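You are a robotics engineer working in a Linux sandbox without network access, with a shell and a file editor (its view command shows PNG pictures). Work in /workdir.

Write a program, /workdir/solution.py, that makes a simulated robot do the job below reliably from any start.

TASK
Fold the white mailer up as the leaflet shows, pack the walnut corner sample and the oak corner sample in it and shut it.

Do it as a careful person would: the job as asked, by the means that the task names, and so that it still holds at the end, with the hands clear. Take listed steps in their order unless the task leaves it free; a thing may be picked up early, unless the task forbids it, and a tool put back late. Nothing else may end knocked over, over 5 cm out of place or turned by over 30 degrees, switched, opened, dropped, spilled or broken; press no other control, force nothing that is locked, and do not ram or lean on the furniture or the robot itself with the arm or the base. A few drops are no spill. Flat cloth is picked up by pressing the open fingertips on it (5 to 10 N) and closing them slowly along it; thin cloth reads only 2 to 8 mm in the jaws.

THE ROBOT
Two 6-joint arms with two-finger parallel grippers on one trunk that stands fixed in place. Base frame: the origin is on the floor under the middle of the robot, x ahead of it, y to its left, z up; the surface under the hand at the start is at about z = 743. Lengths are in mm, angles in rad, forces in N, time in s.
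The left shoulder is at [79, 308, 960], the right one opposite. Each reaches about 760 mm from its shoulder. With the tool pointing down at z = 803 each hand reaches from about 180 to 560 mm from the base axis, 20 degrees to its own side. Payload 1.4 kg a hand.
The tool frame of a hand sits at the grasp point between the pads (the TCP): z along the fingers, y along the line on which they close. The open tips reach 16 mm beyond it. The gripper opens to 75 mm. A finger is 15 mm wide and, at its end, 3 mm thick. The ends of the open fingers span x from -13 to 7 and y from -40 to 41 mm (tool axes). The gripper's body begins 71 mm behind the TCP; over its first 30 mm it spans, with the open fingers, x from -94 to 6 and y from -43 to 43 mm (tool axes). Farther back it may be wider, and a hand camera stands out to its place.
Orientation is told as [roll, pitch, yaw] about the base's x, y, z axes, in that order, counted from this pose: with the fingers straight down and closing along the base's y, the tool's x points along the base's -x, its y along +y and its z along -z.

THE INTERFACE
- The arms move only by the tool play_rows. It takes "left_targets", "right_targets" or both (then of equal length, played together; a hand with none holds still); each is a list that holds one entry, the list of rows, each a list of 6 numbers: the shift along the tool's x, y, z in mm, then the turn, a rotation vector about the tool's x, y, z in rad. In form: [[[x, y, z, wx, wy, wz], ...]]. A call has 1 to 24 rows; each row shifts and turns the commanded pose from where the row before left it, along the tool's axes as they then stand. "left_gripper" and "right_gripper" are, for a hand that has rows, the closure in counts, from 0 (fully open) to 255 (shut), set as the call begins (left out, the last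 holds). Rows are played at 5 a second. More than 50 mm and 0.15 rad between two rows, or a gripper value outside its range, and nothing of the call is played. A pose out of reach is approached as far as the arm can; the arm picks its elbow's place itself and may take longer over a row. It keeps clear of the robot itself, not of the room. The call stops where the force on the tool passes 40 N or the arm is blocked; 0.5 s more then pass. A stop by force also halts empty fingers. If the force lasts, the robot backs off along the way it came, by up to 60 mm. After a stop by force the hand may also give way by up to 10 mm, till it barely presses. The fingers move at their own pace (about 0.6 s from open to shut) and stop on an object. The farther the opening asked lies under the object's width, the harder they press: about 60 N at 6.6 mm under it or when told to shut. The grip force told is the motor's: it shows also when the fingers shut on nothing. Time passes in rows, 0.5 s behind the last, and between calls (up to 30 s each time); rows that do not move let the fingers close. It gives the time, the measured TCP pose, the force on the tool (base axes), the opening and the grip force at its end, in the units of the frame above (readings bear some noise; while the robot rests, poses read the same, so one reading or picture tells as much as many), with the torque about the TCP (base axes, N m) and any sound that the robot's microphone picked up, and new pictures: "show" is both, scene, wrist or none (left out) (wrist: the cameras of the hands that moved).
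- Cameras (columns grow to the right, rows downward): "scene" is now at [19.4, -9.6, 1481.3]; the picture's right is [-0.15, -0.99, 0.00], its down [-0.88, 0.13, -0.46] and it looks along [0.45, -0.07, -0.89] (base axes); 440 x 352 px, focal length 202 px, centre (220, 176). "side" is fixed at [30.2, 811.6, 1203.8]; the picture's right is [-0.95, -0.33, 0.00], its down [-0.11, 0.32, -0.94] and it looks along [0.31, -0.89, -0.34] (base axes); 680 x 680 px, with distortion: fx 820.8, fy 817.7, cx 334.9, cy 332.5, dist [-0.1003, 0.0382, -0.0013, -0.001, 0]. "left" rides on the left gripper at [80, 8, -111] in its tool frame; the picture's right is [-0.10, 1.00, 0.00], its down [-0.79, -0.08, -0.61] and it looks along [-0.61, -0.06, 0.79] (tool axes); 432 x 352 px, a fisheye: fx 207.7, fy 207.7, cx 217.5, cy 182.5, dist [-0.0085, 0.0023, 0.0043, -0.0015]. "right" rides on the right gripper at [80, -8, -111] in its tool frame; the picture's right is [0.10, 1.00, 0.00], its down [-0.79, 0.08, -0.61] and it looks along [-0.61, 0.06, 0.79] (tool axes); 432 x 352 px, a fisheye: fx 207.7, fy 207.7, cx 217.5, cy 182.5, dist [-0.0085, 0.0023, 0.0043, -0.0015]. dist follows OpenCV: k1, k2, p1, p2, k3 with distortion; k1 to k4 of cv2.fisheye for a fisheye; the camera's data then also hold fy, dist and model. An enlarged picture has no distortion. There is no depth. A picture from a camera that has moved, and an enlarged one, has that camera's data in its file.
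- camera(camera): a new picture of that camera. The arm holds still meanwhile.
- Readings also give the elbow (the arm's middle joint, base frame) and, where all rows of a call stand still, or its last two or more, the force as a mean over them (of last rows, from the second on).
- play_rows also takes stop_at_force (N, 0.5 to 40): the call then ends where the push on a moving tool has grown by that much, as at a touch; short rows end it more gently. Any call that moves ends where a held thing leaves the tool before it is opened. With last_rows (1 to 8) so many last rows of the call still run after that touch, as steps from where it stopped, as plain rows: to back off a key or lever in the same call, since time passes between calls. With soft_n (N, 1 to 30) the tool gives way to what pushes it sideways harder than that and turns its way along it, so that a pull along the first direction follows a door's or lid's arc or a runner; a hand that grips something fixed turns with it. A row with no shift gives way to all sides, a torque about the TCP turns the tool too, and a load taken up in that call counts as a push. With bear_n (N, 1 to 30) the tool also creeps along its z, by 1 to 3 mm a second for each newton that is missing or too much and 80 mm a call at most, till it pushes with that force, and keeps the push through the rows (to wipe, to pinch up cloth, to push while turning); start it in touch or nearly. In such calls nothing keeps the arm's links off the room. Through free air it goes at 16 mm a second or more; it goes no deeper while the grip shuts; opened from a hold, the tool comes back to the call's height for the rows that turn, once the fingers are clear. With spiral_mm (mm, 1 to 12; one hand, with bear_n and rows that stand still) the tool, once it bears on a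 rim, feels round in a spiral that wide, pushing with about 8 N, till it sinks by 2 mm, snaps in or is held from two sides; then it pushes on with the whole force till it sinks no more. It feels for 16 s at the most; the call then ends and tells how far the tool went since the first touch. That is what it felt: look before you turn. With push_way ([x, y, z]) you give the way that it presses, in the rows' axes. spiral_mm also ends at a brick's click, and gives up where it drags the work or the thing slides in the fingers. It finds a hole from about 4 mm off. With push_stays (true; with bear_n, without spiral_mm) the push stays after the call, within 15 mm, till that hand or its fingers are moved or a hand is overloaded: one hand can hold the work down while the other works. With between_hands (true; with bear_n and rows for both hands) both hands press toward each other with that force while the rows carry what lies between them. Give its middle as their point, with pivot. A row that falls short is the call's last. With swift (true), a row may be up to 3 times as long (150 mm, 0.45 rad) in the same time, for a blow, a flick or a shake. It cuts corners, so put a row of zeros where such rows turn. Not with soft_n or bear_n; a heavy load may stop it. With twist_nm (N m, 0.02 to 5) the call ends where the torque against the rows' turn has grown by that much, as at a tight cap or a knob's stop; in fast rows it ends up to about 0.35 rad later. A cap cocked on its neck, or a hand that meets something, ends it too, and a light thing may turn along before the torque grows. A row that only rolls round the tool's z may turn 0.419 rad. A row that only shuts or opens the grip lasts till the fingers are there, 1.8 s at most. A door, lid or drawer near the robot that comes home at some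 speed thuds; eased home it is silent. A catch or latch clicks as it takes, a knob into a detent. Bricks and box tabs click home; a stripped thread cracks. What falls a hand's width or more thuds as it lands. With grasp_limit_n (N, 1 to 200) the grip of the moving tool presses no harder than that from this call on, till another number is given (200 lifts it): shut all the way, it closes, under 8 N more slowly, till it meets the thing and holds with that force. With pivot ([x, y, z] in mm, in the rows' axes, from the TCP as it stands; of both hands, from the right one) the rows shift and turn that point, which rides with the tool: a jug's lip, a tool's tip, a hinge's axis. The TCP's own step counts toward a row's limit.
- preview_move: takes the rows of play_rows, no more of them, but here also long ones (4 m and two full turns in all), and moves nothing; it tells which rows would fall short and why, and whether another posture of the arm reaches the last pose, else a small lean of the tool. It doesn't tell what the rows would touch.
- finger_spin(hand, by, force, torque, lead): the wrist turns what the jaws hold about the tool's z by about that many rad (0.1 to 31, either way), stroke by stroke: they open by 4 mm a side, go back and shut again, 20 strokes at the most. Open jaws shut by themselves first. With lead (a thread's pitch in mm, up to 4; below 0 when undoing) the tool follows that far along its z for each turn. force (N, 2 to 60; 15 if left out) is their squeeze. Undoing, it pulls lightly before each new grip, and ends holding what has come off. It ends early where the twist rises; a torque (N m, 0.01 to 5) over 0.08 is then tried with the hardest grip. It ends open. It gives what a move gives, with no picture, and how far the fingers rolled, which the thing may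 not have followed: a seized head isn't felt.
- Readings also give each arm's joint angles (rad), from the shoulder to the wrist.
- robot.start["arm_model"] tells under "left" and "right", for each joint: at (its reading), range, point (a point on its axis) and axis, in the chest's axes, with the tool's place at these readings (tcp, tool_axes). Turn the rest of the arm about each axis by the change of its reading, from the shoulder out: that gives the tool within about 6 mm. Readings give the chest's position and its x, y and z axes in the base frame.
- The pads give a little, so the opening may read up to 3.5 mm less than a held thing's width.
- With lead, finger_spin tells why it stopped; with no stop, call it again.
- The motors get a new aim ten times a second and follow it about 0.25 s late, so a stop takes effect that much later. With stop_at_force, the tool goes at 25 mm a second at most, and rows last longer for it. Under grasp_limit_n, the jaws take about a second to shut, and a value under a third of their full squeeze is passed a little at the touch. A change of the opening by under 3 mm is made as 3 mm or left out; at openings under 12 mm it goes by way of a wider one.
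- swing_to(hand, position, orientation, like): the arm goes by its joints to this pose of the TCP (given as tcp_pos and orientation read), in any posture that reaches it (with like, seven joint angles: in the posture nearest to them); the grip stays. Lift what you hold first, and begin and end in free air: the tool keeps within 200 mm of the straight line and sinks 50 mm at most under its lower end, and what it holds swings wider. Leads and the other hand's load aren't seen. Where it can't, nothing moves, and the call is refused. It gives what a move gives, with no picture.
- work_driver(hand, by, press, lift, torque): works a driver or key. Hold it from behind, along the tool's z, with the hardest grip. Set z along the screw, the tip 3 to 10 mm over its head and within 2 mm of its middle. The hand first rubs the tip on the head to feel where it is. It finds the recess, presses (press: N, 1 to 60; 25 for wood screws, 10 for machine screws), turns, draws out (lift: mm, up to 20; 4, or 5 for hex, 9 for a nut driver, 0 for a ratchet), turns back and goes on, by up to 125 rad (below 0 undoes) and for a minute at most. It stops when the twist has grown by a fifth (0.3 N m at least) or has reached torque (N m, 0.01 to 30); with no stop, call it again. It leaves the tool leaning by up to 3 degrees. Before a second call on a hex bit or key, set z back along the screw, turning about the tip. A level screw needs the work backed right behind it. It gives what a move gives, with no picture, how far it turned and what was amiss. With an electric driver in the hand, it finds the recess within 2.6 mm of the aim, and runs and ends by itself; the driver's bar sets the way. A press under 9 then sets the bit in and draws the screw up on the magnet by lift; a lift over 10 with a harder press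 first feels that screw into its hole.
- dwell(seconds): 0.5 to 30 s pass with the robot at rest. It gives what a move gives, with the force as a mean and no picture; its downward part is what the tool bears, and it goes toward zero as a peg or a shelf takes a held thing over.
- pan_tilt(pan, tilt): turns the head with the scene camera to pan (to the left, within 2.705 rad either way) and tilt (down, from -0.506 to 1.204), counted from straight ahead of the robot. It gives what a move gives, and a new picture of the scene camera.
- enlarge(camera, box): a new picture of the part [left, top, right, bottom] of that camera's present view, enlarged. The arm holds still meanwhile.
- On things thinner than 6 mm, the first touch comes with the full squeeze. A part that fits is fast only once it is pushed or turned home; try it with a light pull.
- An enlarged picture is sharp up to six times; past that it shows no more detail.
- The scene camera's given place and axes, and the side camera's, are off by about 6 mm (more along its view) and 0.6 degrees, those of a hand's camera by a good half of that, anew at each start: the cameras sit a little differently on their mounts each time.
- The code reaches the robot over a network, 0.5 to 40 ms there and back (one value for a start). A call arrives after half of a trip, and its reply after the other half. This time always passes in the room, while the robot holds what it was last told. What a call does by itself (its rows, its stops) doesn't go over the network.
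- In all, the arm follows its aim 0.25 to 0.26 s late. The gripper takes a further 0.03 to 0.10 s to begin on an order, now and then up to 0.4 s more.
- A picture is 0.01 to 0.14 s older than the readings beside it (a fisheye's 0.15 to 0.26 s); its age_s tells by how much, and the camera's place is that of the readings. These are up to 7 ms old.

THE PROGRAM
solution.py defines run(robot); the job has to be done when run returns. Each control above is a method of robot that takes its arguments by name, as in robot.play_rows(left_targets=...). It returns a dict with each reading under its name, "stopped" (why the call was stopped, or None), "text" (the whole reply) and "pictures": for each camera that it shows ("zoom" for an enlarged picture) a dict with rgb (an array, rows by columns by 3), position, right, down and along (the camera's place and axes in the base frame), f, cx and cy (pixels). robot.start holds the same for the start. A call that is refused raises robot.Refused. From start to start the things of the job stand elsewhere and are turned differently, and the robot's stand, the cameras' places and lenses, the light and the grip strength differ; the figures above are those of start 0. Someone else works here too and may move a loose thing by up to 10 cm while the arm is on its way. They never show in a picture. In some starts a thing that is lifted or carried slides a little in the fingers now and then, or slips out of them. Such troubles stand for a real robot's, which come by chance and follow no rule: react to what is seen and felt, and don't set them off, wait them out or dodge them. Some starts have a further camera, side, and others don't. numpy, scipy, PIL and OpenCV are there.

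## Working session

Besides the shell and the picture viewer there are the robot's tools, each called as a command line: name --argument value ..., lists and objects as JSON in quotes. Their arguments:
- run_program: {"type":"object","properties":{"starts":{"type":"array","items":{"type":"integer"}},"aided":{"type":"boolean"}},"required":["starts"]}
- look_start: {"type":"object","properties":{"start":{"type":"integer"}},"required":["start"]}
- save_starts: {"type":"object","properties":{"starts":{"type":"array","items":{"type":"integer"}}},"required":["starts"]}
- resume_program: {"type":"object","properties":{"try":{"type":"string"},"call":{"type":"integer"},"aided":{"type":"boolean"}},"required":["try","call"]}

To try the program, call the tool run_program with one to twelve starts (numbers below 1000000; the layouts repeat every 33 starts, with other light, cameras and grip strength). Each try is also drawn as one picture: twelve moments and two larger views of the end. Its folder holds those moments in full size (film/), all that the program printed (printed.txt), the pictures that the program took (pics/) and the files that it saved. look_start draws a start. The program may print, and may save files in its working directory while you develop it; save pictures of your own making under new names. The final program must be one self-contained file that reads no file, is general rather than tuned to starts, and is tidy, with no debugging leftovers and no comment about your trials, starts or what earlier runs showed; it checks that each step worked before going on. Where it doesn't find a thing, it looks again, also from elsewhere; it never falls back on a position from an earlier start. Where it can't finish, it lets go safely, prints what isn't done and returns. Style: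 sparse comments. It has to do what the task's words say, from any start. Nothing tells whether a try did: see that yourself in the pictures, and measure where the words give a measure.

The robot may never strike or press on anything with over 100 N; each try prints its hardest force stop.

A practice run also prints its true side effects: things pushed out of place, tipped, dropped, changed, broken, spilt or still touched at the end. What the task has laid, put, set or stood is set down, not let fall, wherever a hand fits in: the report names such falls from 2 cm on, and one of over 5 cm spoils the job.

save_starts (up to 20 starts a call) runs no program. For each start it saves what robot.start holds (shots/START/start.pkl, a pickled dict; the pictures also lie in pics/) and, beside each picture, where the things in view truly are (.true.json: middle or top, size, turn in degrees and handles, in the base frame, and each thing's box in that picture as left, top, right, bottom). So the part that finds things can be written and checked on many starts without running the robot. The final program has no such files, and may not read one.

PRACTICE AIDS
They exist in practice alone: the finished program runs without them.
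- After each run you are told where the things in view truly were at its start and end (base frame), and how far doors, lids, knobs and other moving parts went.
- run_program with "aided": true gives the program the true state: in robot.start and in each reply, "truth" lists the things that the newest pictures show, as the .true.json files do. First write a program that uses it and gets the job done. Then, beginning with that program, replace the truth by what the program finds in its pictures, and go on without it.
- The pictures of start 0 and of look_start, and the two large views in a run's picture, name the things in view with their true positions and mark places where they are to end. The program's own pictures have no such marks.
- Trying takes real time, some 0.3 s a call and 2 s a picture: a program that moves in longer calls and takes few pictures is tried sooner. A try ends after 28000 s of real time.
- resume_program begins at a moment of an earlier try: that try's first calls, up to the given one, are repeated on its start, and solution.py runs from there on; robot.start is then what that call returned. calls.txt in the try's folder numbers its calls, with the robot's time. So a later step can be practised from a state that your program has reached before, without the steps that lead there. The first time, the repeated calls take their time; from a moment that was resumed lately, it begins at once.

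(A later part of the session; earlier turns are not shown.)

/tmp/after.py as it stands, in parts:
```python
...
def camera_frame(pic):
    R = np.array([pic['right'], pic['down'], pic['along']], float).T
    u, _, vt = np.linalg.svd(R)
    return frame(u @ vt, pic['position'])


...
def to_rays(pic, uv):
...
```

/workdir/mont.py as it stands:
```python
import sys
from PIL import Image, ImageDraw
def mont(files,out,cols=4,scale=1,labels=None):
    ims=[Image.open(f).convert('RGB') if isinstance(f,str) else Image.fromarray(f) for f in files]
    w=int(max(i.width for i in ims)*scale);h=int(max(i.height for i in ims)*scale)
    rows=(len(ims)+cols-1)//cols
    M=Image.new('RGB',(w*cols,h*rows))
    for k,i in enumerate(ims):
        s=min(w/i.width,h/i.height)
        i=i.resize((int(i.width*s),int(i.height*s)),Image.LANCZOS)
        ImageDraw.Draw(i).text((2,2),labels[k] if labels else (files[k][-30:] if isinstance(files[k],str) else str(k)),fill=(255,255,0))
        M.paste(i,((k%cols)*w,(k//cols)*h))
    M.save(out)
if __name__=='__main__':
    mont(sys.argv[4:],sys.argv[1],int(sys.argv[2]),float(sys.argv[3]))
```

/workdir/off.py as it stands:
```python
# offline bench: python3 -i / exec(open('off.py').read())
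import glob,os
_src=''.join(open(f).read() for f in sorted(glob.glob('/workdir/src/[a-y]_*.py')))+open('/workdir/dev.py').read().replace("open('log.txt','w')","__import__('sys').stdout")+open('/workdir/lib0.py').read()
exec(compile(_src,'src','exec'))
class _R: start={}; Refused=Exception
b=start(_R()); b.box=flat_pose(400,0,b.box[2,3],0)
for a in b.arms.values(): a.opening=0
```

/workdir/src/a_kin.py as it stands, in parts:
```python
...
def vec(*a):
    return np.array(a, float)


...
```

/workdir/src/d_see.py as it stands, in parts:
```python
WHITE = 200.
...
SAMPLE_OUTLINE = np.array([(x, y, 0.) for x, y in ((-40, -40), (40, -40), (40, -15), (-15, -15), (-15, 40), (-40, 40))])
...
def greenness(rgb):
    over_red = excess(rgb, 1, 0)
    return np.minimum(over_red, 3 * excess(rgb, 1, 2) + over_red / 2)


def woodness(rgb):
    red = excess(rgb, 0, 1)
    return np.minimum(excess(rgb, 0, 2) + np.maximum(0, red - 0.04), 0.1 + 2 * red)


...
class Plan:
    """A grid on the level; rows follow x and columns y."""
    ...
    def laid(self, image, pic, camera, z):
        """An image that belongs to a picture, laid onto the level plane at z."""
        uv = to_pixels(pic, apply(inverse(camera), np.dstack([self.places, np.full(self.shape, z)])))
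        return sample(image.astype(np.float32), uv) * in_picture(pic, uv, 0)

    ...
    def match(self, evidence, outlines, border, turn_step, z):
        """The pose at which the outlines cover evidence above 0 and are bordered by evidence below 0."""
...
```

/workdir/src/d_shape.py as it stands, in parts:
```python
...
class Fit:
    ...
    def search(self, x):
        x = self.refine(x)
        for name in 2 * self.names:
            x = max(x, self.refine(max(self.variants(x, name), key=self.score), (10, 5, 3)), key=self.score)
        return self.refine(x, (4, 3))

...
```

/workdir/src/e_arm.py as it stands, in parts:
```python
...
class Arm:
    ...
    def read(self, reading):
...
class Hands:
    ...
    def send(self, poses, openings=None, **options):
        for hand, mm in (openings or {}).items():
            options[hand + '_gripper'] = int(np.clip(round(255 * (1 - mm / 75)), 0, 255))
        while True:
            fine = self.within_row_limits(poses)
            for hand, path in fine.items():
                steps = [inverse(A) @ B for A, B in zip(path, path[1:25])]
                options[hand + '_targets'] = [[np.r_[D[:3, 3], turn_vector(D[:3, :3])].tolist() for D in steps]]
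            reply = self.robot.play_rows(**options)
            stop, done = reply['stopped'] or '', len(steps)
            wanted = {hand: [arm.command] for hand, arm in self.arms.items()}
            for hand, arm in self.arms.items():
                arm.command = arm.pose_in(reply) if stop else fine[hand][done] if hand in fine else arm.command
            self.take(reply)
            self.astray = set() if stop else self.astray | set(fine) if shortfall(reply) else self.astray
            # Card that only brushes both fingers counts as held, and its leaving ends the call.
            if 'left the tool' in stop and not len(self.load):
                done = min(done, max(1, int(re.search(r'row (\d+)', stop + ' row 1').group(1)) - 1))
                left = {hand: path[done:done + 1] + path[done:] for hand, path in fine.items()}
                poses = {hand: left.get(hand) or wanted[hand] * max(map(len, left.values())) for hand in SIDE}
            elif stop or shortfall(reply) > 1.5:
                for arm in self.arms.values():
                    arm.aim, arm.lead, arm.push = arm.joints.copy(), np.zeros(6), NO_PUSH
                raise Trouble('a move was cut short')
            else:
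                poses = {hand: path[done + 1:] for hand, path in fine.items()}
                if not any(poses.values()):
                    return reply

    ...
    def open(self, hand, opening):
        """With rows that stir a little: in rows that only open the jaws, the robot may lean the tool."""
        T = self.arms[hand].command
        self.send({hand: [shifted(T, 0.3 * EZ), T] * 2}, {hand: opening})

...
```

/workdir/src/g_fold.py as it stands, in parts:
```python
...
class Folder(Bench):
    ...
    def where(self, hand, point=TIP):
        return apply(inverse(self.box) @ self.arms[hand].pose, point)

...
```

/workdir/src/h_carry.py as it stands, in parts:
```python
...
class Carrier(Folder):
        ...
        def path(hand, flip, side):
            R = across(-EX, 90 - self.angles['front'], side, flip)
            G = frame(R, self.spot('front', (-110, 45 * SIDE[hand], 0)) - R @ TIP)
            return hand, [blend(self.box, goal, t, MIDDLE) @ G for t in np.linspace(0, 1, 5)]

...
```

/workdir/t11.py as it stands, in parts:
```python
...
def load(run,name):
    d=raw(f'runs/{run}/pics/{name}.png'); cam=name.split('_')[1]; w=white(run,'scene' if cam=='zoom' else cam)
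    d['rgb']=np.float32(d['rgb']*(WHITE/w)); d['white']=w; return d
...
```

View /workdir/m.png

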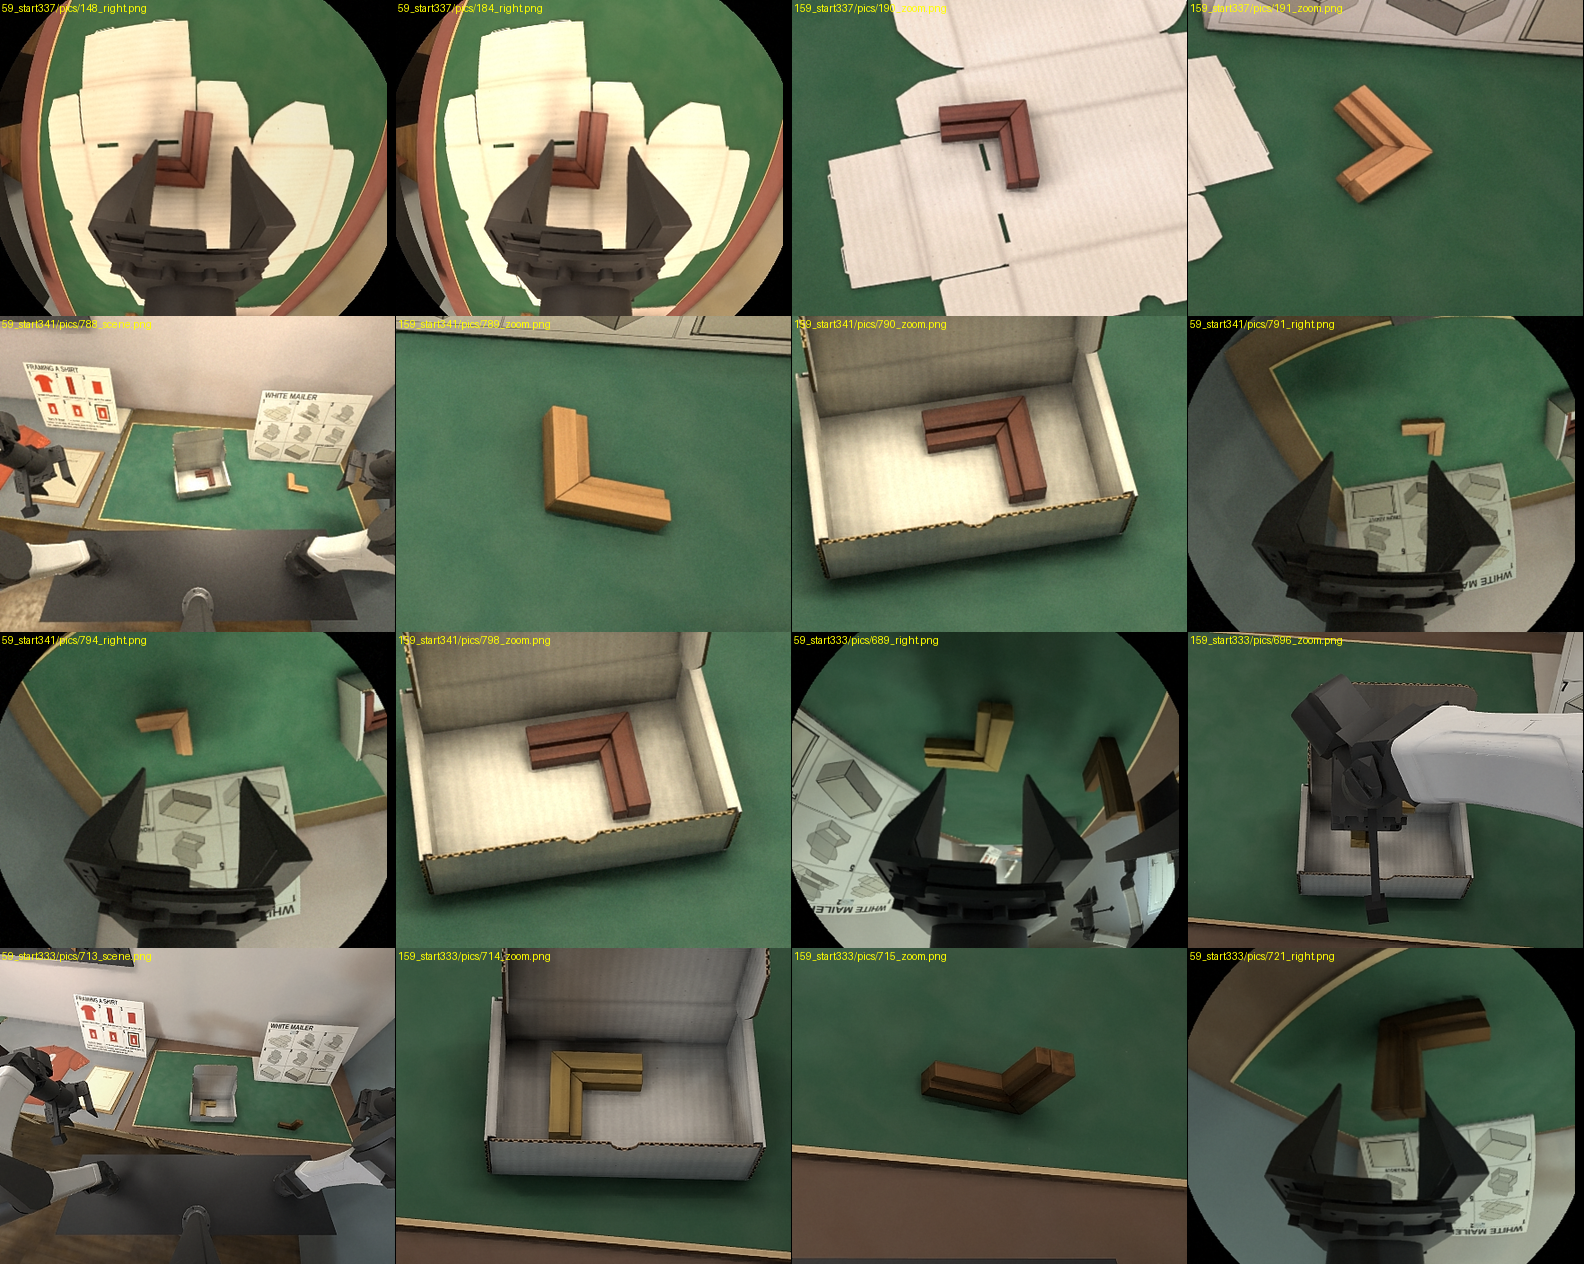

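```bash
cd /workdir && python3 - <<'E'
import glob
from mont import mont
fs=sorted(glob.glob('runs/159_start331/pics/*.png'))
print([f.split('/')[-1][:-4] for f in fs if int(f.split('/')[-1][:3])>440])
z=[f for f in fs if 'zoom' in f][-24:]
mont(z,'m.png',6,0.55,[f.split('/')[-1][:3] for f in z])
E
sed -n 100,215p src/i_job.py
```

```text
['473_zoom', '486_zoom', '499_zoom', '501_zoom', '522_zoom', '525_zoom', '539_zoom', '543_zoom', '544_zoom', '545_zoom', '561_zoom', '563_zoom', '578_zoom', '580_zoom', '593_zoom', '596_zoom', '636_zoom', '637_zoom', '638_zoom', '640_zoom', '653_zoom', '655_zoom', '668_zoom', '671_zoom', '780_zoom', '782_zoom', '794_zoom', '797_zoom', '905_zoom']

    def ears(self, hand):
        return min(self.angles[hand + ' front ear'], self.angles[hand + ' back ear'])

    def loosen_side(self, hand):
        self.pry_side(hand)
        self.angles.update({hand + ' top': 3, hand + ' inner': 18})
        self.rest(hand)

    def hold_behind_front(self):
        self.press('right', (30, -50), tool_axes(100, 45, -100), 110, 26)
        self.look()

    def loosen_front(self):
        self.hold_behind_front()
        self.pry_front()
        self.angles['front'] = 10
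        self.move({'left': shifted(self.arms['left'].goal, self.way((0, 40, 20)))}, 100)

    def raise_front(self):
        self.hold_behind_front()
        self.fold_front()
        self.angles['front'] = 80
        self.lift_off('right')

    def loosen_wing(self):
        self.pry_wing()
        self.angles['left wing'] = 12
        self.rest('left')

    def raise_back(self):
        self.stand_by('left')
        if self.angles['back'] > 28:
            self.reach_under_lid()
        else:
            self.hold_base('right')
            self.look()
            self.slip_under_lid()
            self.angles['back'] = 26
            self.loosen_back()
            self.angles['back'] = 42
        self.press('right', (-20, -163), tool_axes(0, 35, -90), 90, 24)
        self.look()
        if self.angles['back'] < 25:
            raise Trouble('the lid was not lifted')
        self.fold_back()
        self.angles['back'] = 78
        self.lift_off('right')

    def flatten_wing(self, hand):
        self.hold_base(OTHER[hand], 14)
        self.look()
        self.straighten_wing(hand)
        self.angles[hand + ' wing'] = -2

    def turn_ears(self, hand):
        self.stand_by(hand)
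        self.hold_base(OTHER[hand])
        self.look()
        for wall in ('back', 'front'):
            if self.angles[f'{hand} {wall} ear'] < 60:
                self.fold_ear(hand, wall)
                self.angles[f'{hand} {wall} ear'] = 75

    def lift_side(self, hand):
        self.arms[hand].point = TIP
        self.reach(hand, self.side_pose(hand, 255, 5, 62), 90, 0, 2)
        self.look()
        self.raise_side(hand, 0)
        self.angles.update({hand + ' outer': 90, hand + ' front ear': 90, hand + ' back ear': 90})

    def lock_left(self):
        self.stand_by('left')
        self.hold_base('right')
        self.lift_side('left')
        self.move({'left': [self.behind_side('left', t) for t in (70, 50, 35)]}, 60, {'left': NO_PUSH})
        self.angles['left outer'] = 40
        self.lift_off('right', (0, 0, 110))
        self.look()
        self.straddle_ears('right')
        self.clamp_ears('right', 62, 50, 42)
        self.angles.update(front=84, back=82)
        self.look()
        self.raise_side('left', 35)
        self.clamp_ears('right', 36, 32, 30)
        self.angles.update({'front': 88, 'back': 86, 'left outer': 90})
        self.move({}, pushes={'right': -15 * EZ})
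        self.look()
        if min(self.angles['front'], self.angles['back']) < 77:
            raise Trouble('the ears were not drawn together')
        self.straddle_side('left')
        self.roll_side('left')
        self.seat_side('left')
        self.move({}, pushes={'right': -5 * EZ})
        self.lift_off('right', (0, 0, 40))

    def square_right_ears(self):
        self.hold_wall('left', -10, 35, 20)
        self.spread_ears('right')
        self.lift_off('right')
        self.lift_off('left', (0, 0, 20))
        self.angles.update({'right front ear': 88, 'right back ear': 88})

    def lock_right(self):
        self.press('left', (0, 52), tool_axes(-90, 24, 120), 95, 24)
        self.lift_side('right')
        self.look()
        self.straddle_side('right')
        self.roll_side('right')
        self.stand_by('left')
        self.seat_side('right')

    def turn_wing(self, hand):
        other = OTHER[hand]
        self.stand_by(hand)
        self.back_lid(other)
```

View /workdir/m.png

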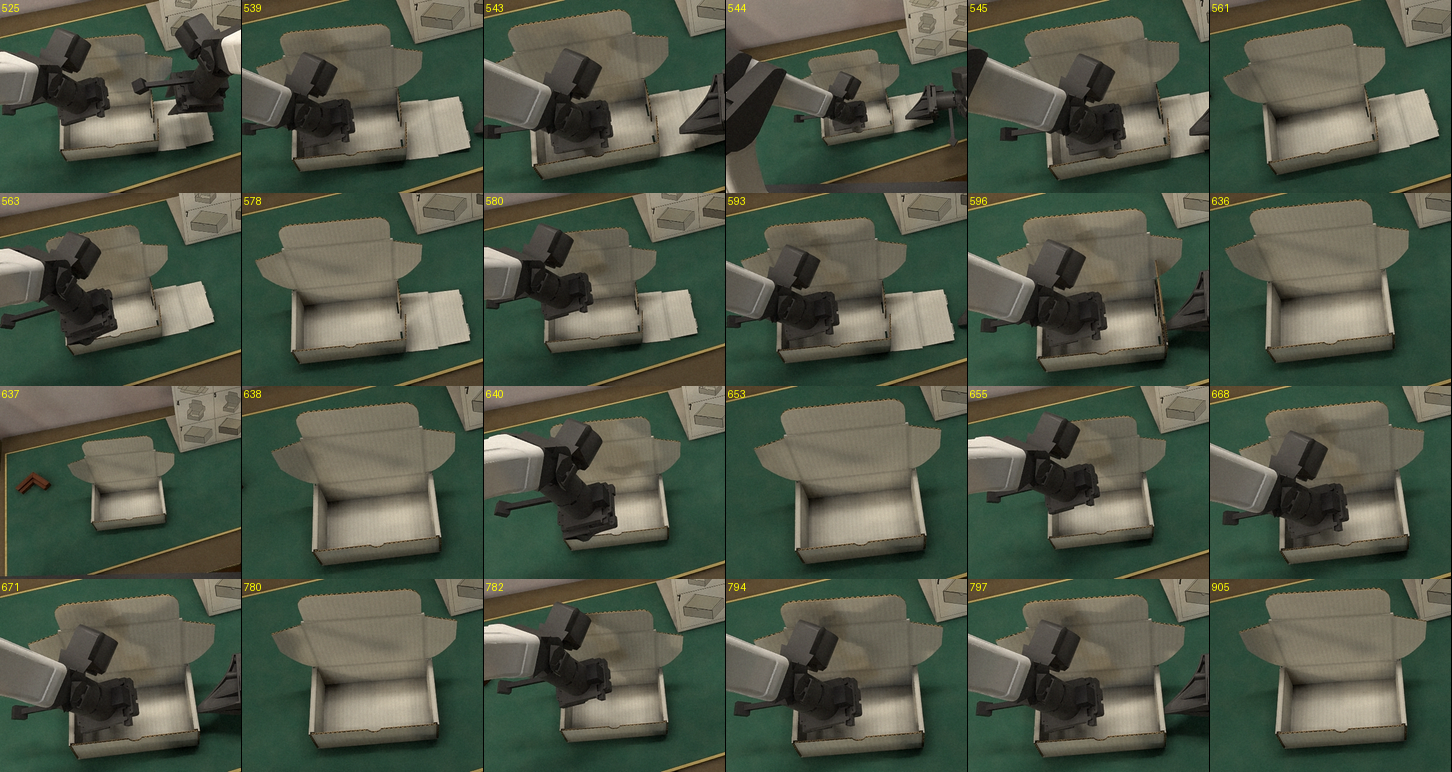

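```bash
cd /workdir && sed -n 215,262p src/i_job.py; sed -n 58,104p src/f_cell.py; python3 - <<'E'
import re
s=open('/workdir/src/g_fold.py').read()+open('/workdir/src/e_arm.py').read()
for n in ['seat_side','roll_side','straddle_side','take','press']:
    m=re.search(r'\n( *)def '+n+r'\(.*?(?=\n\1def |\nclass |\ndef |\Z)',s,re.S)
    print(m.group(0) if m else n+' none')
E
```

```text
        self.back_lid(other)
        self.fold_wing(hand)
        self.free_flap(hand, hand + ' wing')
        self.angles[hand + ' wing'] = 90
        self.lean_on_base(other, 19, 4)
        self.lift_off(other, (0, 0, 85))
        self.stand_by(other)

    def fold_up(self):
        angles = self.angles
        self.look()
        for hand in ('right', 'left'):
            self.until(f'loosen the {hand} side', lambda: self.bend(hand) > 9, lambda: self.loosen_side(hand))
        self.until('loosen the left wing', lambda: angles['left wing'] > 7 or angles['back'] > 10, self.loosen_wing)
        self.until('loosen the front wall', lambda: angles['front'] > 8, self.loosen_front)
        self.until('raise the front wall', lambda: angles['front'] > 68, self.raise_front)
        self.until('raise the back wall', lambda: angles['back'] > 66, self.raise_back)
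        self.until('flatten the left wing', lambda: angles['left wing'] < 6, lambda: self.flatten_wing('left'), least=1)
        for hand in SIDE:
            self.until(f'turn the {hand} ears in', lambda: self.ears(hand) > 60, lambda: self.turn_ears(hand))
        self.until('lock the left side', lambda: 'left' in self.locked, self.lock_left, 5)
        with suppress(Trouble):
            self.until('square the right ears', lambda: self.ears('right') > 79, self.square_right_ears, 2, least=1)
        self.until('lock the right side', lambda: 'right' in self.locked, self.lock_right, 4)
        self.fold_wings(83)

    def fold_wings(self, least):
        for hand in ('right', 'left'):
            self.until(f'fold the {hand} wing', lambda: self.angles[hand + ' wing'] > least,
                       lambda: self.turn_wing(hand))

    def open_lid(self, hand, other):
        self.lead_tuck(hand, -38, 50)
        self.lead_tuck(hand, 0, 40)
        self.open(hand, 40)
        self.move({hand: backed(self.arms[hand].goal, 60)}, 80)
        self.lift_off(other, (0, 20 * SIDE[other], 20))

    def tuck_in(self, hand, other):
        self.fold_tuck(hand)
        self.lift_off(other, (0, 20 * SIDE[other], 20))
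        slope = self.angles['lid'] + self.angles['tuck']
        self.look()
        self.angles['tuck'] = slope - self.angles['lid']
        SEE(self, hand, 'alone')
        self.straddle_lid(other)
        self.free_tuck(hand)
        self.shut_lid(other)
    def hidden(self, pic, margin=8):
        """What the robot covers in a picture of the head camera."""
        mask, view = np.zeros(pic['rgb'].shape[:2], np.uint8), inverse(self.head)
        slab = np.array(list(itertools.product((0, SLAB[1][0]), (SLAB[0][1], SLAB[1][1]), (SLAB[1][2],), (0,))))
        for part in [slab] + [part for arm in self.arms.values() for part in arm.parts()]:
            points = apply(view, part[:, :3])[:, None] + (part[:, 3] + margin)[:, None, None] * ROUND
            cv2.fillConvexPoly(mask, cv2.convexHull(np.int32(np.round(to_pixels(pic, points.reshape(-1, 3))))), 1)
        return mask > 0

    def cluttered(self, pic, camera):
        """Where a picture shows other ground than the bare mat."""
        rays = to_rays(pic, np.stack(np.indices(pic['rgb'].shape[:2])[::-1], -1)) @ camera[:3, :3].T
        ground = camera[:3, 3] + rays * (self.table - camera[2, 3]) / np.minimum(rays[..., 2:], -0.05)
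        return (self.plan.read(self.off_stand, ground) < 10) | (self.plan.read(self.off_board, ground) > -8)

    def locked_creases(self):
        sides = [name for name in self.angles if name.split()[0] in self.locked and 'wing' not in name]
        return sides + ['front', 'back'] * (len(self.locked) == 2)

    def head_fit(self, pose, margin, fixed):
        pic = self.close_up(card_points(pose, self.angles), margin)
        return Fit(pic, self.head, self.hidden(pic, 10) | self.cluttered(pic, self.head), pose, self.angles, fixed)

    def check_place(self):
        """While no hand holds it, someone else may move the mailer."""
        if not any(arm.push.any() for arm in self.arms.values()):
            fit = self.head_fit(self.box, 15, self.angles)
            shift = fit.shift()
            if np.abs(shift).max() > 10 and fit.agreement(shift) > fit.agreement(0 * shift) + 0.2:
                LOG('MOVED', shift, fit.agreement(shift), fit.agreement(0 * shift))
                raise Trouble('the mailer was moved')

    def look(self):
        """Finds the mailer's place and the angles of its creases with the head camera."""
        pose = self.box
        for attempt, margin in enumerate((6, 35, 6, 70, 6)):
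            if attempt == 3:
                self.withdraw()
            found, angles, agreement = self.head_fit(pose, margin, self.locked_creases()).solve()
            if agreement > 0.5:
                if margin < 10 and span(pose, found) < 25:
                    self.box = found
                    self.angles.update({name: angle * (abs(angle) > 2.5) for name, angle in angles.items()})
                    return
                pose = found
        raise Trouble('the mailer does not look as it should')


    def seat_side(self, hand):
        self.heard = ''
        self.angles.update({hand + ' outer': 90, hand + ' top': 90, hand + ' inner': 90})
        for _ in range(4):
            if self.squeeze_side(hand):
                self.locked.add(hand)
                self.angles.update(dict.fromkeys(self.locked_creases(), 90), front=89.5, back=89.5)
                self.lift_off(hand)
                return
            self.roll_side(hand, ROLL[:4:-1] + ROLL[4:])
        raise Trouble('the tabs did not click')


    def roll_side(self, hand, rows=ROLL):
        """One finger stays on the outer wall; the other wipes the inner wall over and down."""
        for *shape, inward, down in rows:
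            T, opening = self.side_jaws(hand, *shape)
            self.move({hand: T}, 35, {hand: self.way((0, -SIDE[hand] * inward, -down))}, {hand: opening},
                      grasp_limit_n=20)
            SEE(self, hand, f'{shape[:2]}', (0, 100 * SIDE[hand], 50))
            if rows is ROLL and self.miss(hand) > 23:
                raise Trouble('the fingers slid off the side')


    def straddle_side(self, hand):
        T, opening = self.side_jaws(hand, *ROLL[0][:4])
        self.move({hand: shifted(T, self.way(12 * SIDE[hand] * EY))}, 40, {hand: NO_PUSH})
        self.open(hand, opening)


    def take(self, reply):
        if 'left_tcp_pos' in reply:
            for arm in self.arms.values():
                arm.read(reply)
        self.heard += ' '.join(line for line in reply['text'].split('\n') if 'click' in line or 'thud' in line)
        return reply


    def press(self, hand, place, R, over, force=20.):
        self.arms[hand].point = TIP
        T = self.at((*place, 0)[:3], R)
        if not self.arms[hand].push.any() or span(T, self.arms[hand].goal) > 10:
            self.reach(hand, shifted(T, 14 * EZ), over, 0, 2)
            self.move({hand: shifted(T, EZ)}, 20)
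        self.move({}, pushes={hand: -force * EZ})
```

```bash
cd /workdir && python3 - <<'E'
import re
s=open('/workdir/src/g_fold.py').read()
for n in ['squeeze_side','raise_side','side_pose']:
    m=re.search(r'\n( *)def '+n+r'\(.*?(?=\n\1def |\nclass |\ndef |\Z)',s,re.S)
    print(m.group(0) if m else n+' none')
print(re.search(r'ROLL = .*?\n[A-Z#\n]',s,re.S).group(0))
E
cat runs/159_start331/pics/545_zoom.json; echo; awk '{print $1,$2,$4}' runs/159_start331/calls.txt | sed -n '480,605p' | sed 's/play_rows/p/; s/enlarge/ZOOM/' | tr '\n' ';'; cat lib0.py | head -70
```

```text
    def squeeze_side(self, hand):
        """The tabs scrape over the base; tilting the shut jaws clicks them into the slots, and once more seats them."""
        out, other = self.way((0, SIDE[hand], 0)), self.arms[OTHER[hand]]
        hold, opening = other.push, other.opening
        self.move({hand: self.side_pose(hand, 97, 13, -8)}, 20, {hand: 2 * out}, {hand: 34})
        for count, lean in enumerate((-15, -22, -22)):
            clicked = 'click' in self.heard or DRY
            if count == 2 and not clicked:
                return False
            self.move({hand: self.side_pose(hand, 103, 14, -3)}, 20, {hand: 3 * out}, {hand: 0}, grasp_limit_n=200)
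            SIDES(self, hand, 'squeezed')
            self.move({}, pushes={other.hand: hold / 4}, openings={other.hand: opening + 5})
            self.move({hand: self.side_pose(hand, 105, 50, lean, vec(-13, 0, -18))}, 20, {hand: 0.8 * lean * EZ})
            SIDES(self, hand, 'tilted')
            self.move({}, pushes={hand: -5 * EZ, other.hand: hold}, openings={other.hand: opening})
            self.move({hand: self.side_pose(hand, 105, 20, 0)}, 40, {hand: NO_PUSH}, {hand: 45})
            SIDES(self, hand, 'open')
            if clicked:
                return True


    def raise_side(self, hand, begin):
        def force(t):
            return vec(0, -SIDE[hand] * 2.5, 1.5 * np.cos(rad(t))) * min(1, (t - begin) / 15)
        self.stroke(hand, lambda t: self.behind_side(hand, t), force, np.linspace(begin, 90, 7), 35)
        SEE(self, hand, 'raised', (0, 100 * SIDE[hand], 50))


    def side_pose(self, hand, y, z, lean, point=TIP):
        s = SIDE[hand]
        return self.at((-18, s * y, z), across(s * EY, lean, np.interp(lean, (20, 50, 75), (20, 16, 8)), -s), point)

ROLL = ((3, 18, 13, 36, 3, 1), (20, 25, 12, 33, 6.5, 3), (45, 28, 11, 29, 7, 8), (75, 28, 10, 25, 5, 14),
        (100, 28, 10, 23, 3, 21), (100, 36, 20, 25, 2, 8), (100, 42, 32, 26, 2, 6), (100, 48, 40, 22, 2, 5),
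        (92, 58, 50, 14, 1, 3))


{"position": [22.7, -0.2, 1484.1], "right": [0.0007, -1.0, -0.0001], "down": [-0.8683, -0.0005, -0.496], "along": [0.496, 0.0005, -0.8683], "f": 765.2, "cx": 387.5, "cy": 212.0, "age_s": 0.09}
480 845.5 p;481 849.3 p;482 850.7 p;483 851.4 p;484 852.3 p;485 853.3 p;486 854.2 p;487 855.1 p;488 855.1 ZOOM;489 862.0 p;490 863.6 p;491 863.6 ZOOM;492 866.7 ZOOM;493 868.1 ZOOM;494 871.3 p;495 873.0 p;496 874.2 p;497 875.3 p;498 876.4 p;499 877.6 p;500 878.5 p;501 880.2 p;502 881.6 p;503 882.7 p;504 883.6 p;505 885.0 p;506 886.3 p;507 891.8 p;508 895.2 p;509 895.2 ZOOM;510 902.2 p;511 902.2 ZOOM;512 903.0 p;513 903.8 p;514 904.7 p;515 906.0 p;516 906.8 p;517 910.2 p;518 911.5 p;519 912.7 p;520 913.8 p;521 914.9 p;522 916.1 p;523 917.4 p;524 922.9 p;525 922.9 ZOOM;526 929.9 p;527 929.9 ZOOM;528 931.3 p;529 932.0 p;530 933.0 p;531 934.3 p;532 935.5 p;533 938.8 p;534 940.2 p;535 940.9 p;536 941.9 p;537 942.9 p;538 943.8 p;539 944.7 p;540 944.7 ZOOM;541 951.6 p;542 953.2 p;543 953.2 ZOOM;544 955.7 p;545 957.4 p;546 958.6 p;547 959.7 p;548 960.8 p;549 962.0 p;550 963.3 p;551 965.6 p;552 968.2 p;553 969.9 p;554 972.1 p;555 973.5 p;556 974.8 p;557 976.0 p;558 977.6 p;559 979.3 p;560 982.1 p;561 983.2 p;562 984.6 p;563 986.5 p;564 987.6 p;565 989.2 p;566 990.3 p;567 991.7 p;568 994.4 p;569 995.5 p;570 996.4 p;571 997.9 p;572 999.0 p;573 1000.3 p;574 1001.6 p;575 1003.0 p;576 1003.9 p;577 1005.4 p;578 1006.7 p;579 1012.0 p;580 1015.0 p;581 1015.0 ZOOM;582 1018.1 ZOOM;583 1019.5 ZOOM;584 1026.4 p;585 1026.4 ZOOM;586 1027.2 p;587 1027.9 p;588 1029.3 p;589 1030.0 p;590 1033.4 p;591 1034.8 p;592 1035.9 p;593 1037.0 p;594 1038.2 p;595 1039.3 p;596 1040.7 p;597 1046.3 p;598 1046.3 ZOOM;599 1053.2 p;600 1053.2 ZOOM;601 1054.6 p;602 1055.4 p;603 1056.3 p;604 1057.6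 p;605 1058.8 p;import sys
L,R='left','right'
def tip(b,h): a=b.arms[h]; return apply(inverse(b.box)@a.pose,a.point),b.box[:3,:3].T@a.force
def TRACK(b):
    b.overview(); T=Spy.truth; m=T['white mailer']; n=m['n']; A,B=[vec(0,0)],[m['centre'][:2]]
    for k,t in T.items():
        if k in NAMES and t['n']>=n-1: b.angles[NAMES[k]]=t['now']
    F=panel_frames(np.eye(4),b.angles)
    for k,p in (('front wall',(-66.5,0)),('back wall',(66.5,0)),('left outer wall',(0,108.2)),('right outer wall',(0,-108.2)),('lid',(129.5,0)),('left wall top',(0,171.4)),('right wall top',(0,-171.4))):
        if k in T and T[k]['n']==n: A.append(apply(F[NAMES[k]],(*p,0))[:2]); B.append(T[k]['pivot'][:2])
    A,B=np.array(A),np.array(B)
    x=least_squares(lambda x:np.r_[(apply(flat_pose(x[0],x[1],0,x[2]),np.c_[A,0*A[:,0]])[:,:2]-B).ravel(),x[2]-m['yaw']-90],[*m['centre'][:2],m['yaw']+90]).x
    T=flat_pose(x[0],x[1],0,x[2])
    if not hasattr(b,'t0'): b.t0=b.box@inverse(T)
    b.box=b.t0@T
def why(b,h,T,op=0):
    B=b.arms[h].balls(T,op); j,m=b.arms[h].joints_for(T)
    return '%4.0f %4.0f %4.0f'%(200*m,min(99,(slab_distance(B[:,:3])-B[:,3]).min()),min(99,(B[:,2]-B[:,3]).min()-b.table))
def cloud(op):
    P=[]
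    for l in np.arange(0,80,5.):
        th=np.interp(l,(0,30,75),(2.3,7.5,28)); x0=np.interp(l,(0,55),(-7,-57))
        P+=[(x,s*(op/2+y),16-l,0 if l<38 else 1) for x in np.linspace(x0,6,2+int(l/10)) for y in (0,th) for s in (1,-1)]
    P+=[(x,y,z,2) for x in np.linspace(-94,6,12) for y in np.linspace(-43,43,10) for z in (-71,-86)]
    P+=[(-44+31*np.cos(a),31*np.sin(a),z,3) for a in np.arange(0,6.28,.3) for z in np.arange(-95,-200,-10)]
    P+=[(x,0,-115,4) for x in range(-10,80,6)]+[(87+x,y,-115+z,4) for x in (-14,0,14) for y in (-22,-11,0,11,22) for z in (-14,0,14)]
    P=np.array(P,float); return P[:,:3],P[:,3].astype(int)
def card_distance(F,name,pts):
    q=apply(inverse(F[name]),pts); O=PANELS[name][3]; a=O[:,:2]; d=np.roll(a,-1,0)-a
    t=np.clip(((q[:,None,:2]-a)*d).sum(2)/(d*d).sum(1),0,1); e=np.linalg.norm(q[:,None,:2]-a-t[...,None]*d,axis=2).min(1)
    return np.hypot(np.where(inside(O,q),0,e),q[:,2])-HALF
def touch(b,h,T,op=0,box=None,lim=8,**ang):
    F=panel_frames(b.box if box is None else box,{**b.angles,**{k.replace('_',' '):v for k,v in ang.items()}}); P,k=cloud(op); P=apply(T,P); out=[]
    B=b.arms[h].balls(T,op)[-7:]
    for n in PANELS:
        d=card_distance(F,n,P)
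        out+=[f"{w}/{n}:{d[k==i].min():.0f}" for i,w in enumerate(('tip','fing','palm','neck','cam')) if d[k==i].min()<lim]
        d=(card_distance(F,n,B[:,:3])-B[:,3]).min()
        if d<lim: out.append(f'arm/{n}:{d:.0f}')
    return ' '.join(out).replace('left ','L').replace('right ','R')
def start(robot,ck='006_start22/ck_cal.pkl'):
    b=RESUME(Spy(robot),Job,ck)
    if ck.startswith('006'):
        for a in b.arms.values(): a.way,a.friction=np.zeros(6),np.array([STICTION,STICTION])
    b.load=NO_LOAD; b.home=b.home if getattr(b,'home',None) is not None else b.box if b.angles.get('right inner') else None; k=getattr(b,'locked',{})
    if isinstance(k,dict): b.locked={h for h in k if k[h]}
    for a in b.arms.values():
        if len(a.errors)==18: a.errors=np.r_[a.errors,-UNDOING@a.errors[9:12],0]
    b.angles={**{k:0. for k in PANELS if k!="base"},**b.angles}
    return b
def LOOKED(b,pic,camera,unknown,pose,found,angles,q):
    short=lambda k:k.replace('left ','L').replace('right ','R').replace('front ear','fe').replace('back ear','be')
    fresh={NAMES[k]:t['now'] for k,t in Spy.truth.items() if k in NAMES and t['n']>=Spy.n-1}; m=Spy.truth.get('white mailer',{})
    pickle.dump(dict(pic={**pic,'rgb':np.uint8(np.clip(pic['rgb'],0,255))},camera=camera,unknown=unknown,prior=(pose,dict(b.angles)),found=(found,angles),fresh=fresh,locked=b.locked_creases(),stage=getattr(b,'stage','')),open(f'fit_{Spy.n:04d}.pkl','wb'))
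    D=inverse(pose)@found
    LOG('look',f"({D[0,3]:.0f},{D[1,3]:.0f},{heading_of(D):.0f}) q{100*q:.0f}",*([f"TILT{m['tilt']}"] if m.get('tilt',0)>1 else []),*[f'{short(k)}={v:.0f}' for k,v in angles.items() if abs(v-b.angles[k])>2.5],*[f'!{short(k)}={v:.0f}' for k,v in fresh.items() if abs(v-angles[k])>6])
_init,_solve=Fit.__init__,Fit.solve
def _spy_init(f,pic,camera,unknown,*a): f.args=(pic,camera,unknown); _init(f,pic,camera,unknown,*a)
def _spy_solve(f):
    r=_solve(f)
    if hasattr(Spy,'b'): LOOKED(Spy.b,*f.args,f.pose,*r)
    return r
Fit.__init__,Fit.solve=_spy_init,_spy_solve
_check=Bench.check_place
Bench.check_place=lambda b:DRY or _check(b)
_look=Bench.look
def _spy_look(b):
    Spy.b=b
    if not DRY: _look(b); CHECK(b,Spy.n)
Bench.look=_spy_look
```

```bash
cd /workdir && grep -n "heard\|wood_evidence\|woodness\|fit_sample\|wood_near" src/*.py lib0.py dev.py | cut -c1-170; cat > t12.py <<'E'
exec(open('t11.py').read().split("if __name__")[0])
from multiprocessing import Pool
def ev(rgb,level):
    rgb = cv2.GaussianBlur(rgb, (0, 0), 0.7)
    wood = np.clip((woodness(rgb) - level) / 0.05, -1, 1)
    return np.where((rgb.max(-1) < 0.3 * WHITE) & (greenness(rgb) < 0.07), np.maximum(wood, -0.2), wood)
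def one(run):
    fs=[os.path.basename(f)[:-4] for f in sorted(glob.glob(f'runs/{run}/pics/*.png'))]
    k=[i for i,f in enumerate(fs[:-2]) if 'scene' in f and 'zoom' in fs[i+1] and 'zoom' in fs[i+2]]
    if not k: return run
    out=run
    for name in fs[k[-1]+1:k[-1]+3]:
        p=load(run,name); C=camera_frame(p); r=C[:3,:3]@to_rays(p,vec(220,176)); c=C[:3,3]+r*(752-C[2,3])/r[2]
        plan=Plan(c,(92,92),3.)
        out+=' | '+' '.join('%.2f'%plan.match(plan.laid(ev(p['rgb'],l),p,C,762),[SAMPLE_OUTLINE],12,10,0)[1] for l in (.06,.12,.18,.24,.3,.36))
    return out+' '+str(p['white'])
runs=[os.path.basename(r) for n in (147,158,159) for r in sorted(glob.glob(f'runs/{n}_*'))]
for r in map(one,runs): print(r)
E
python3 t12.py
```

```text
src/d_see.py:23:def woodness(rgb):
src/d_see.py:85:def wood_evidence(rgb):
src/d_see.py:88:    wood = np.clip((woodness(rgb) - 0.12) / 0.05, -1, 1)
src/d_see.py:106:def fit_sample(pic, camera, pose, stance=np.eye(4)):
src/d_see.py:108:    evidence, view = wood_evidence(pic['rgb']), inverse(camera) @ pose
src/d_shape.py:6:    tint = np.maximum(greenness(rgb) / 0.085, cv2.morphologyEx(woodness(rgb), cv2.MORPH_OPEN, np.ones((5, 5))) / 0.15)
src/e_arm.py:211:        self.heard = ''
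src/e_arm.py:250:        self.heard += ' '.join(line for line in reply['text'].split('\n') if 'click' in line or 'thud' in line)
src/f_cell.py:194:        rest &= plan.laid(woodness(pic['rgb']), pic, self.head, self.table) < 0.12
src/f_cell.py:220:            evidence = self.plan.laid(wood_evidence(pic['rgb']), pic, camera, self.table + 12)
src/f_cell.py:237:    def wood_near(self, pic, camera, pose, radius):
src/f_cell.py:239:        return plan, plan.laid(wood_evidence(pic['rgb']), pic, camera, pose[2, 3] + 12)
src/f_cell.py:242:        plan, evidence = self.wood_near(pic, camera, pose, radius + 72)
src/f_cell.py:244:        pose, share, _ = fit_sample(pic, camera, shifted(pose, self.ground(pose) * EZ))
src/f_cell.py:250:        plan, evidence = self.wood_near(pic, camera, pose, 60)
src/f_cell.py:254:        fits = [fit_sample(pic, camera, flat_pose(x, y, self.ground(pose), heading), ON_EDGE)
src/g_fold.py:304:            clicked = 'click' in self.heard or DRY
src/g_fold.py:319:        self.heard = ''
147_start103 | 0.62 0.66 0.58 0.33 0.14 0.12 | 0.53 0.56 0.58 0.50 0.18 0.12 [207. 178. 173.]
147_start105 | 0.40 0.68 0.69 0.69 0.74 0.44 | 0.31 0.56 0.62 0.62 0.36 0.15 [254. 254. 252.]
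147_start108 | 0.56 0.73 0.75 0.78 0.80 0.71 | 0.52 0.68 0.69 0.71 0.47 0.22 [250. 242. 213.]
147_start110 | 0.40 0.63 0.64 0.66 0.69 0.64 | 0.35 0.66 0.68 0.71 0.46 0.28 [253. 249. 221.]
147_start113 | 0.49 0.68 0.72 0.63 0.33 0.12 | 0.44 0.62 0.63 0.65 0.46 0.15 [226. 208. 202.]
147_start114 | 0.40 0.55 0.55 0.54 0.50 0.38 | 0.27 0.62 0.66 0.68 0.61 0.23 [241. 243. 214.]
147_start115 | 0.66 0.73 0.75 0.76 0.66 0.32 | 0.62 0.68 0.69 0.62 0.28 0.10 [225. 236. 229.]
147_start117 | 0.76 0.81 0.84 0.69 0.24 0.09 | 0.68 0.70 0.69 0.56 0.26 0.19 [192. 191. 182.]
147_start120 | 0.83 0.83 0.77 0.46 0.17 0.10 | 0.73 0.78 0.80 0.77 0.40 0.13 [213. 206. 176.]
147_start122 | 0.00 0.00 0.00 0.00 0.00 0.00 | 0.01 0.00 0.00 0.00 0.00 0.00 [232. 207. 190.]
147_start124 | 0.72 0.81 0.82 0.83 0.77 0.51 | 0.62 0.69 0.73 0.72 0.39 0.15 [215. 204. 195.]
147_start126 | 0.63 0.76 0.79 0.81 0.41 0.16 | 0.60 0.72 0.73 0.74 0.67 0.45 [242. 241. 204.]
158_start132 | 0.61 0.71 0.73 0.76 0.79 0.69 | 0.57 0.66 0.69 0.73 0.74 0.65 [246. 241. 233.]
158_start136 | 0.71 0.78 0.81 0.80 0.41 0.19 | 0.61 0.66 0.69 0.69 0.63 0.44 [226. 216. 181.]
158_start138 | 0.62 0.72 0.75 0.75 0.75 0.50 | 0.44 0.63 0.66 0.67 0.50 0.20 [243. 231. 210.]
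158_start140 | 0.63 0.71 0.75 0.71 0.40 0.17 | 0.55 0.63 0.66 0.67 0.40 0.17 [202. 194. 166.]
158_start146 | 0.57 0.71 0.74 0.70 0.38 0.12 | 0.47 0.64 0.67 0.61 0.28 0.08 [253. 240. 238.]
158_start147 | 0.31 0.66 0.70 0.73 0.76 0.49 | 0.33 0.63 0.64 0.66 0.66 0.64 [202. 201. 175.]
158_start149 | 0.47 0.67 0.69 0.70 0.71 0.65 | 0.48 0.65 0.70 0.75 0.50 0.18 [253. 252. 218.]
158_start153 | 0.69 0.79 0.80 0.63 0.19 0.11 | 0.60 0.67 0.67 0.60 0.39 0.18 [204. 188. 170.]
158_start155 | 0.67 0.74 0.78 0.75 0.51 0.20 | 0.56 0.62 0.64 0.67 0.44 0.12 [208. 224. 197.]
158_start159 | 0.39 0.75 0.78 0.79 0.58 0.23 | 0.38 0.67 0.66 0.68 0.70 0.69 [245. 239. 222.]
158_start161 | 0.66 0.73 0.76 0.74 0.45 0.15 | 0.61 0.67 0.70 0.74 0.56 0.19 [205. 204. 199.]
158_start162 | 0.65 0.71 0.73 0.74 0.76 0.76 | 0.66 0.74 0.77 0.78 0.67 0.24 [234. 225. 214.]
159_start331 | 0.00 0.00 0.00 0.00 0.00 0.00 | 0.00 0.00 0.00 0.00 0.00 0.00 [225. 215. 192.]
159_start332 | 0.66 0.77 0.81 0.57 0.11 0.14 | 0.59 0.64 0.64 0.46 0.22 0.16 [230. 234. 214.]
159_start333 | 0.64 0.71 0.72 0.64 0.29 0.09 | 0.51 0.51 0.50 0.49 0.47 0.40 [227. 219. 204.]
159_start335 | 0.47 0.79 0.82 0.75 0.34 0.22 | 0.44 0.73 0.77 0.80 0.78 0.61 [248. 242. 217.]
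159_start337 | 0.35 0.73 0.76 0.78 0.79 0.82 | 0.66 0.67 0.68 0.68 0.68 0.68 [245. 242. 236.]
159_start339 | 0.69 0.74 0.76 0.53 0.19 0.10 | 0.63 0.68 0.69 0.42 0.15 0.09 [217. 207. 194.]
159_start340 | 0.26 0.58 0.64 0.67 0.69 0.72 | 0.27 0.57 0.64 0.69 0.72 0.39 [254. 241. 239.]
159_start341 | 0.70 0.71 0.73 0.75 0.77 0.73 | 0.20 0.38 0.71 0.75 0.78 0.79 [254. 254. 252.]
159_start342 | 0.62 0.71 0.75 0.77 0.44 0.11 | 0.61 0.65 0.64 0.59 0.35 0.18 [223. 204. 178.]
159_start343 | 0.59 0.66 0.65 0.63 0.59 0.33 | 0.55 0.67 0.72 0.75 0.56 0.15 [221. 198. 172.]
159_start346 | 0.58 0.72 0.76 0.78 0.78 0.72 | 0.53 0.64 0.66 0.68 0.58 0.26 [215. 233. 212.]
159_start348 | 0.46 0.71 0.76 0.67 0.25 0.13 | 0.43 0.70 0.72 0.71 0.55 0.26 [238. 218. 195.]
```

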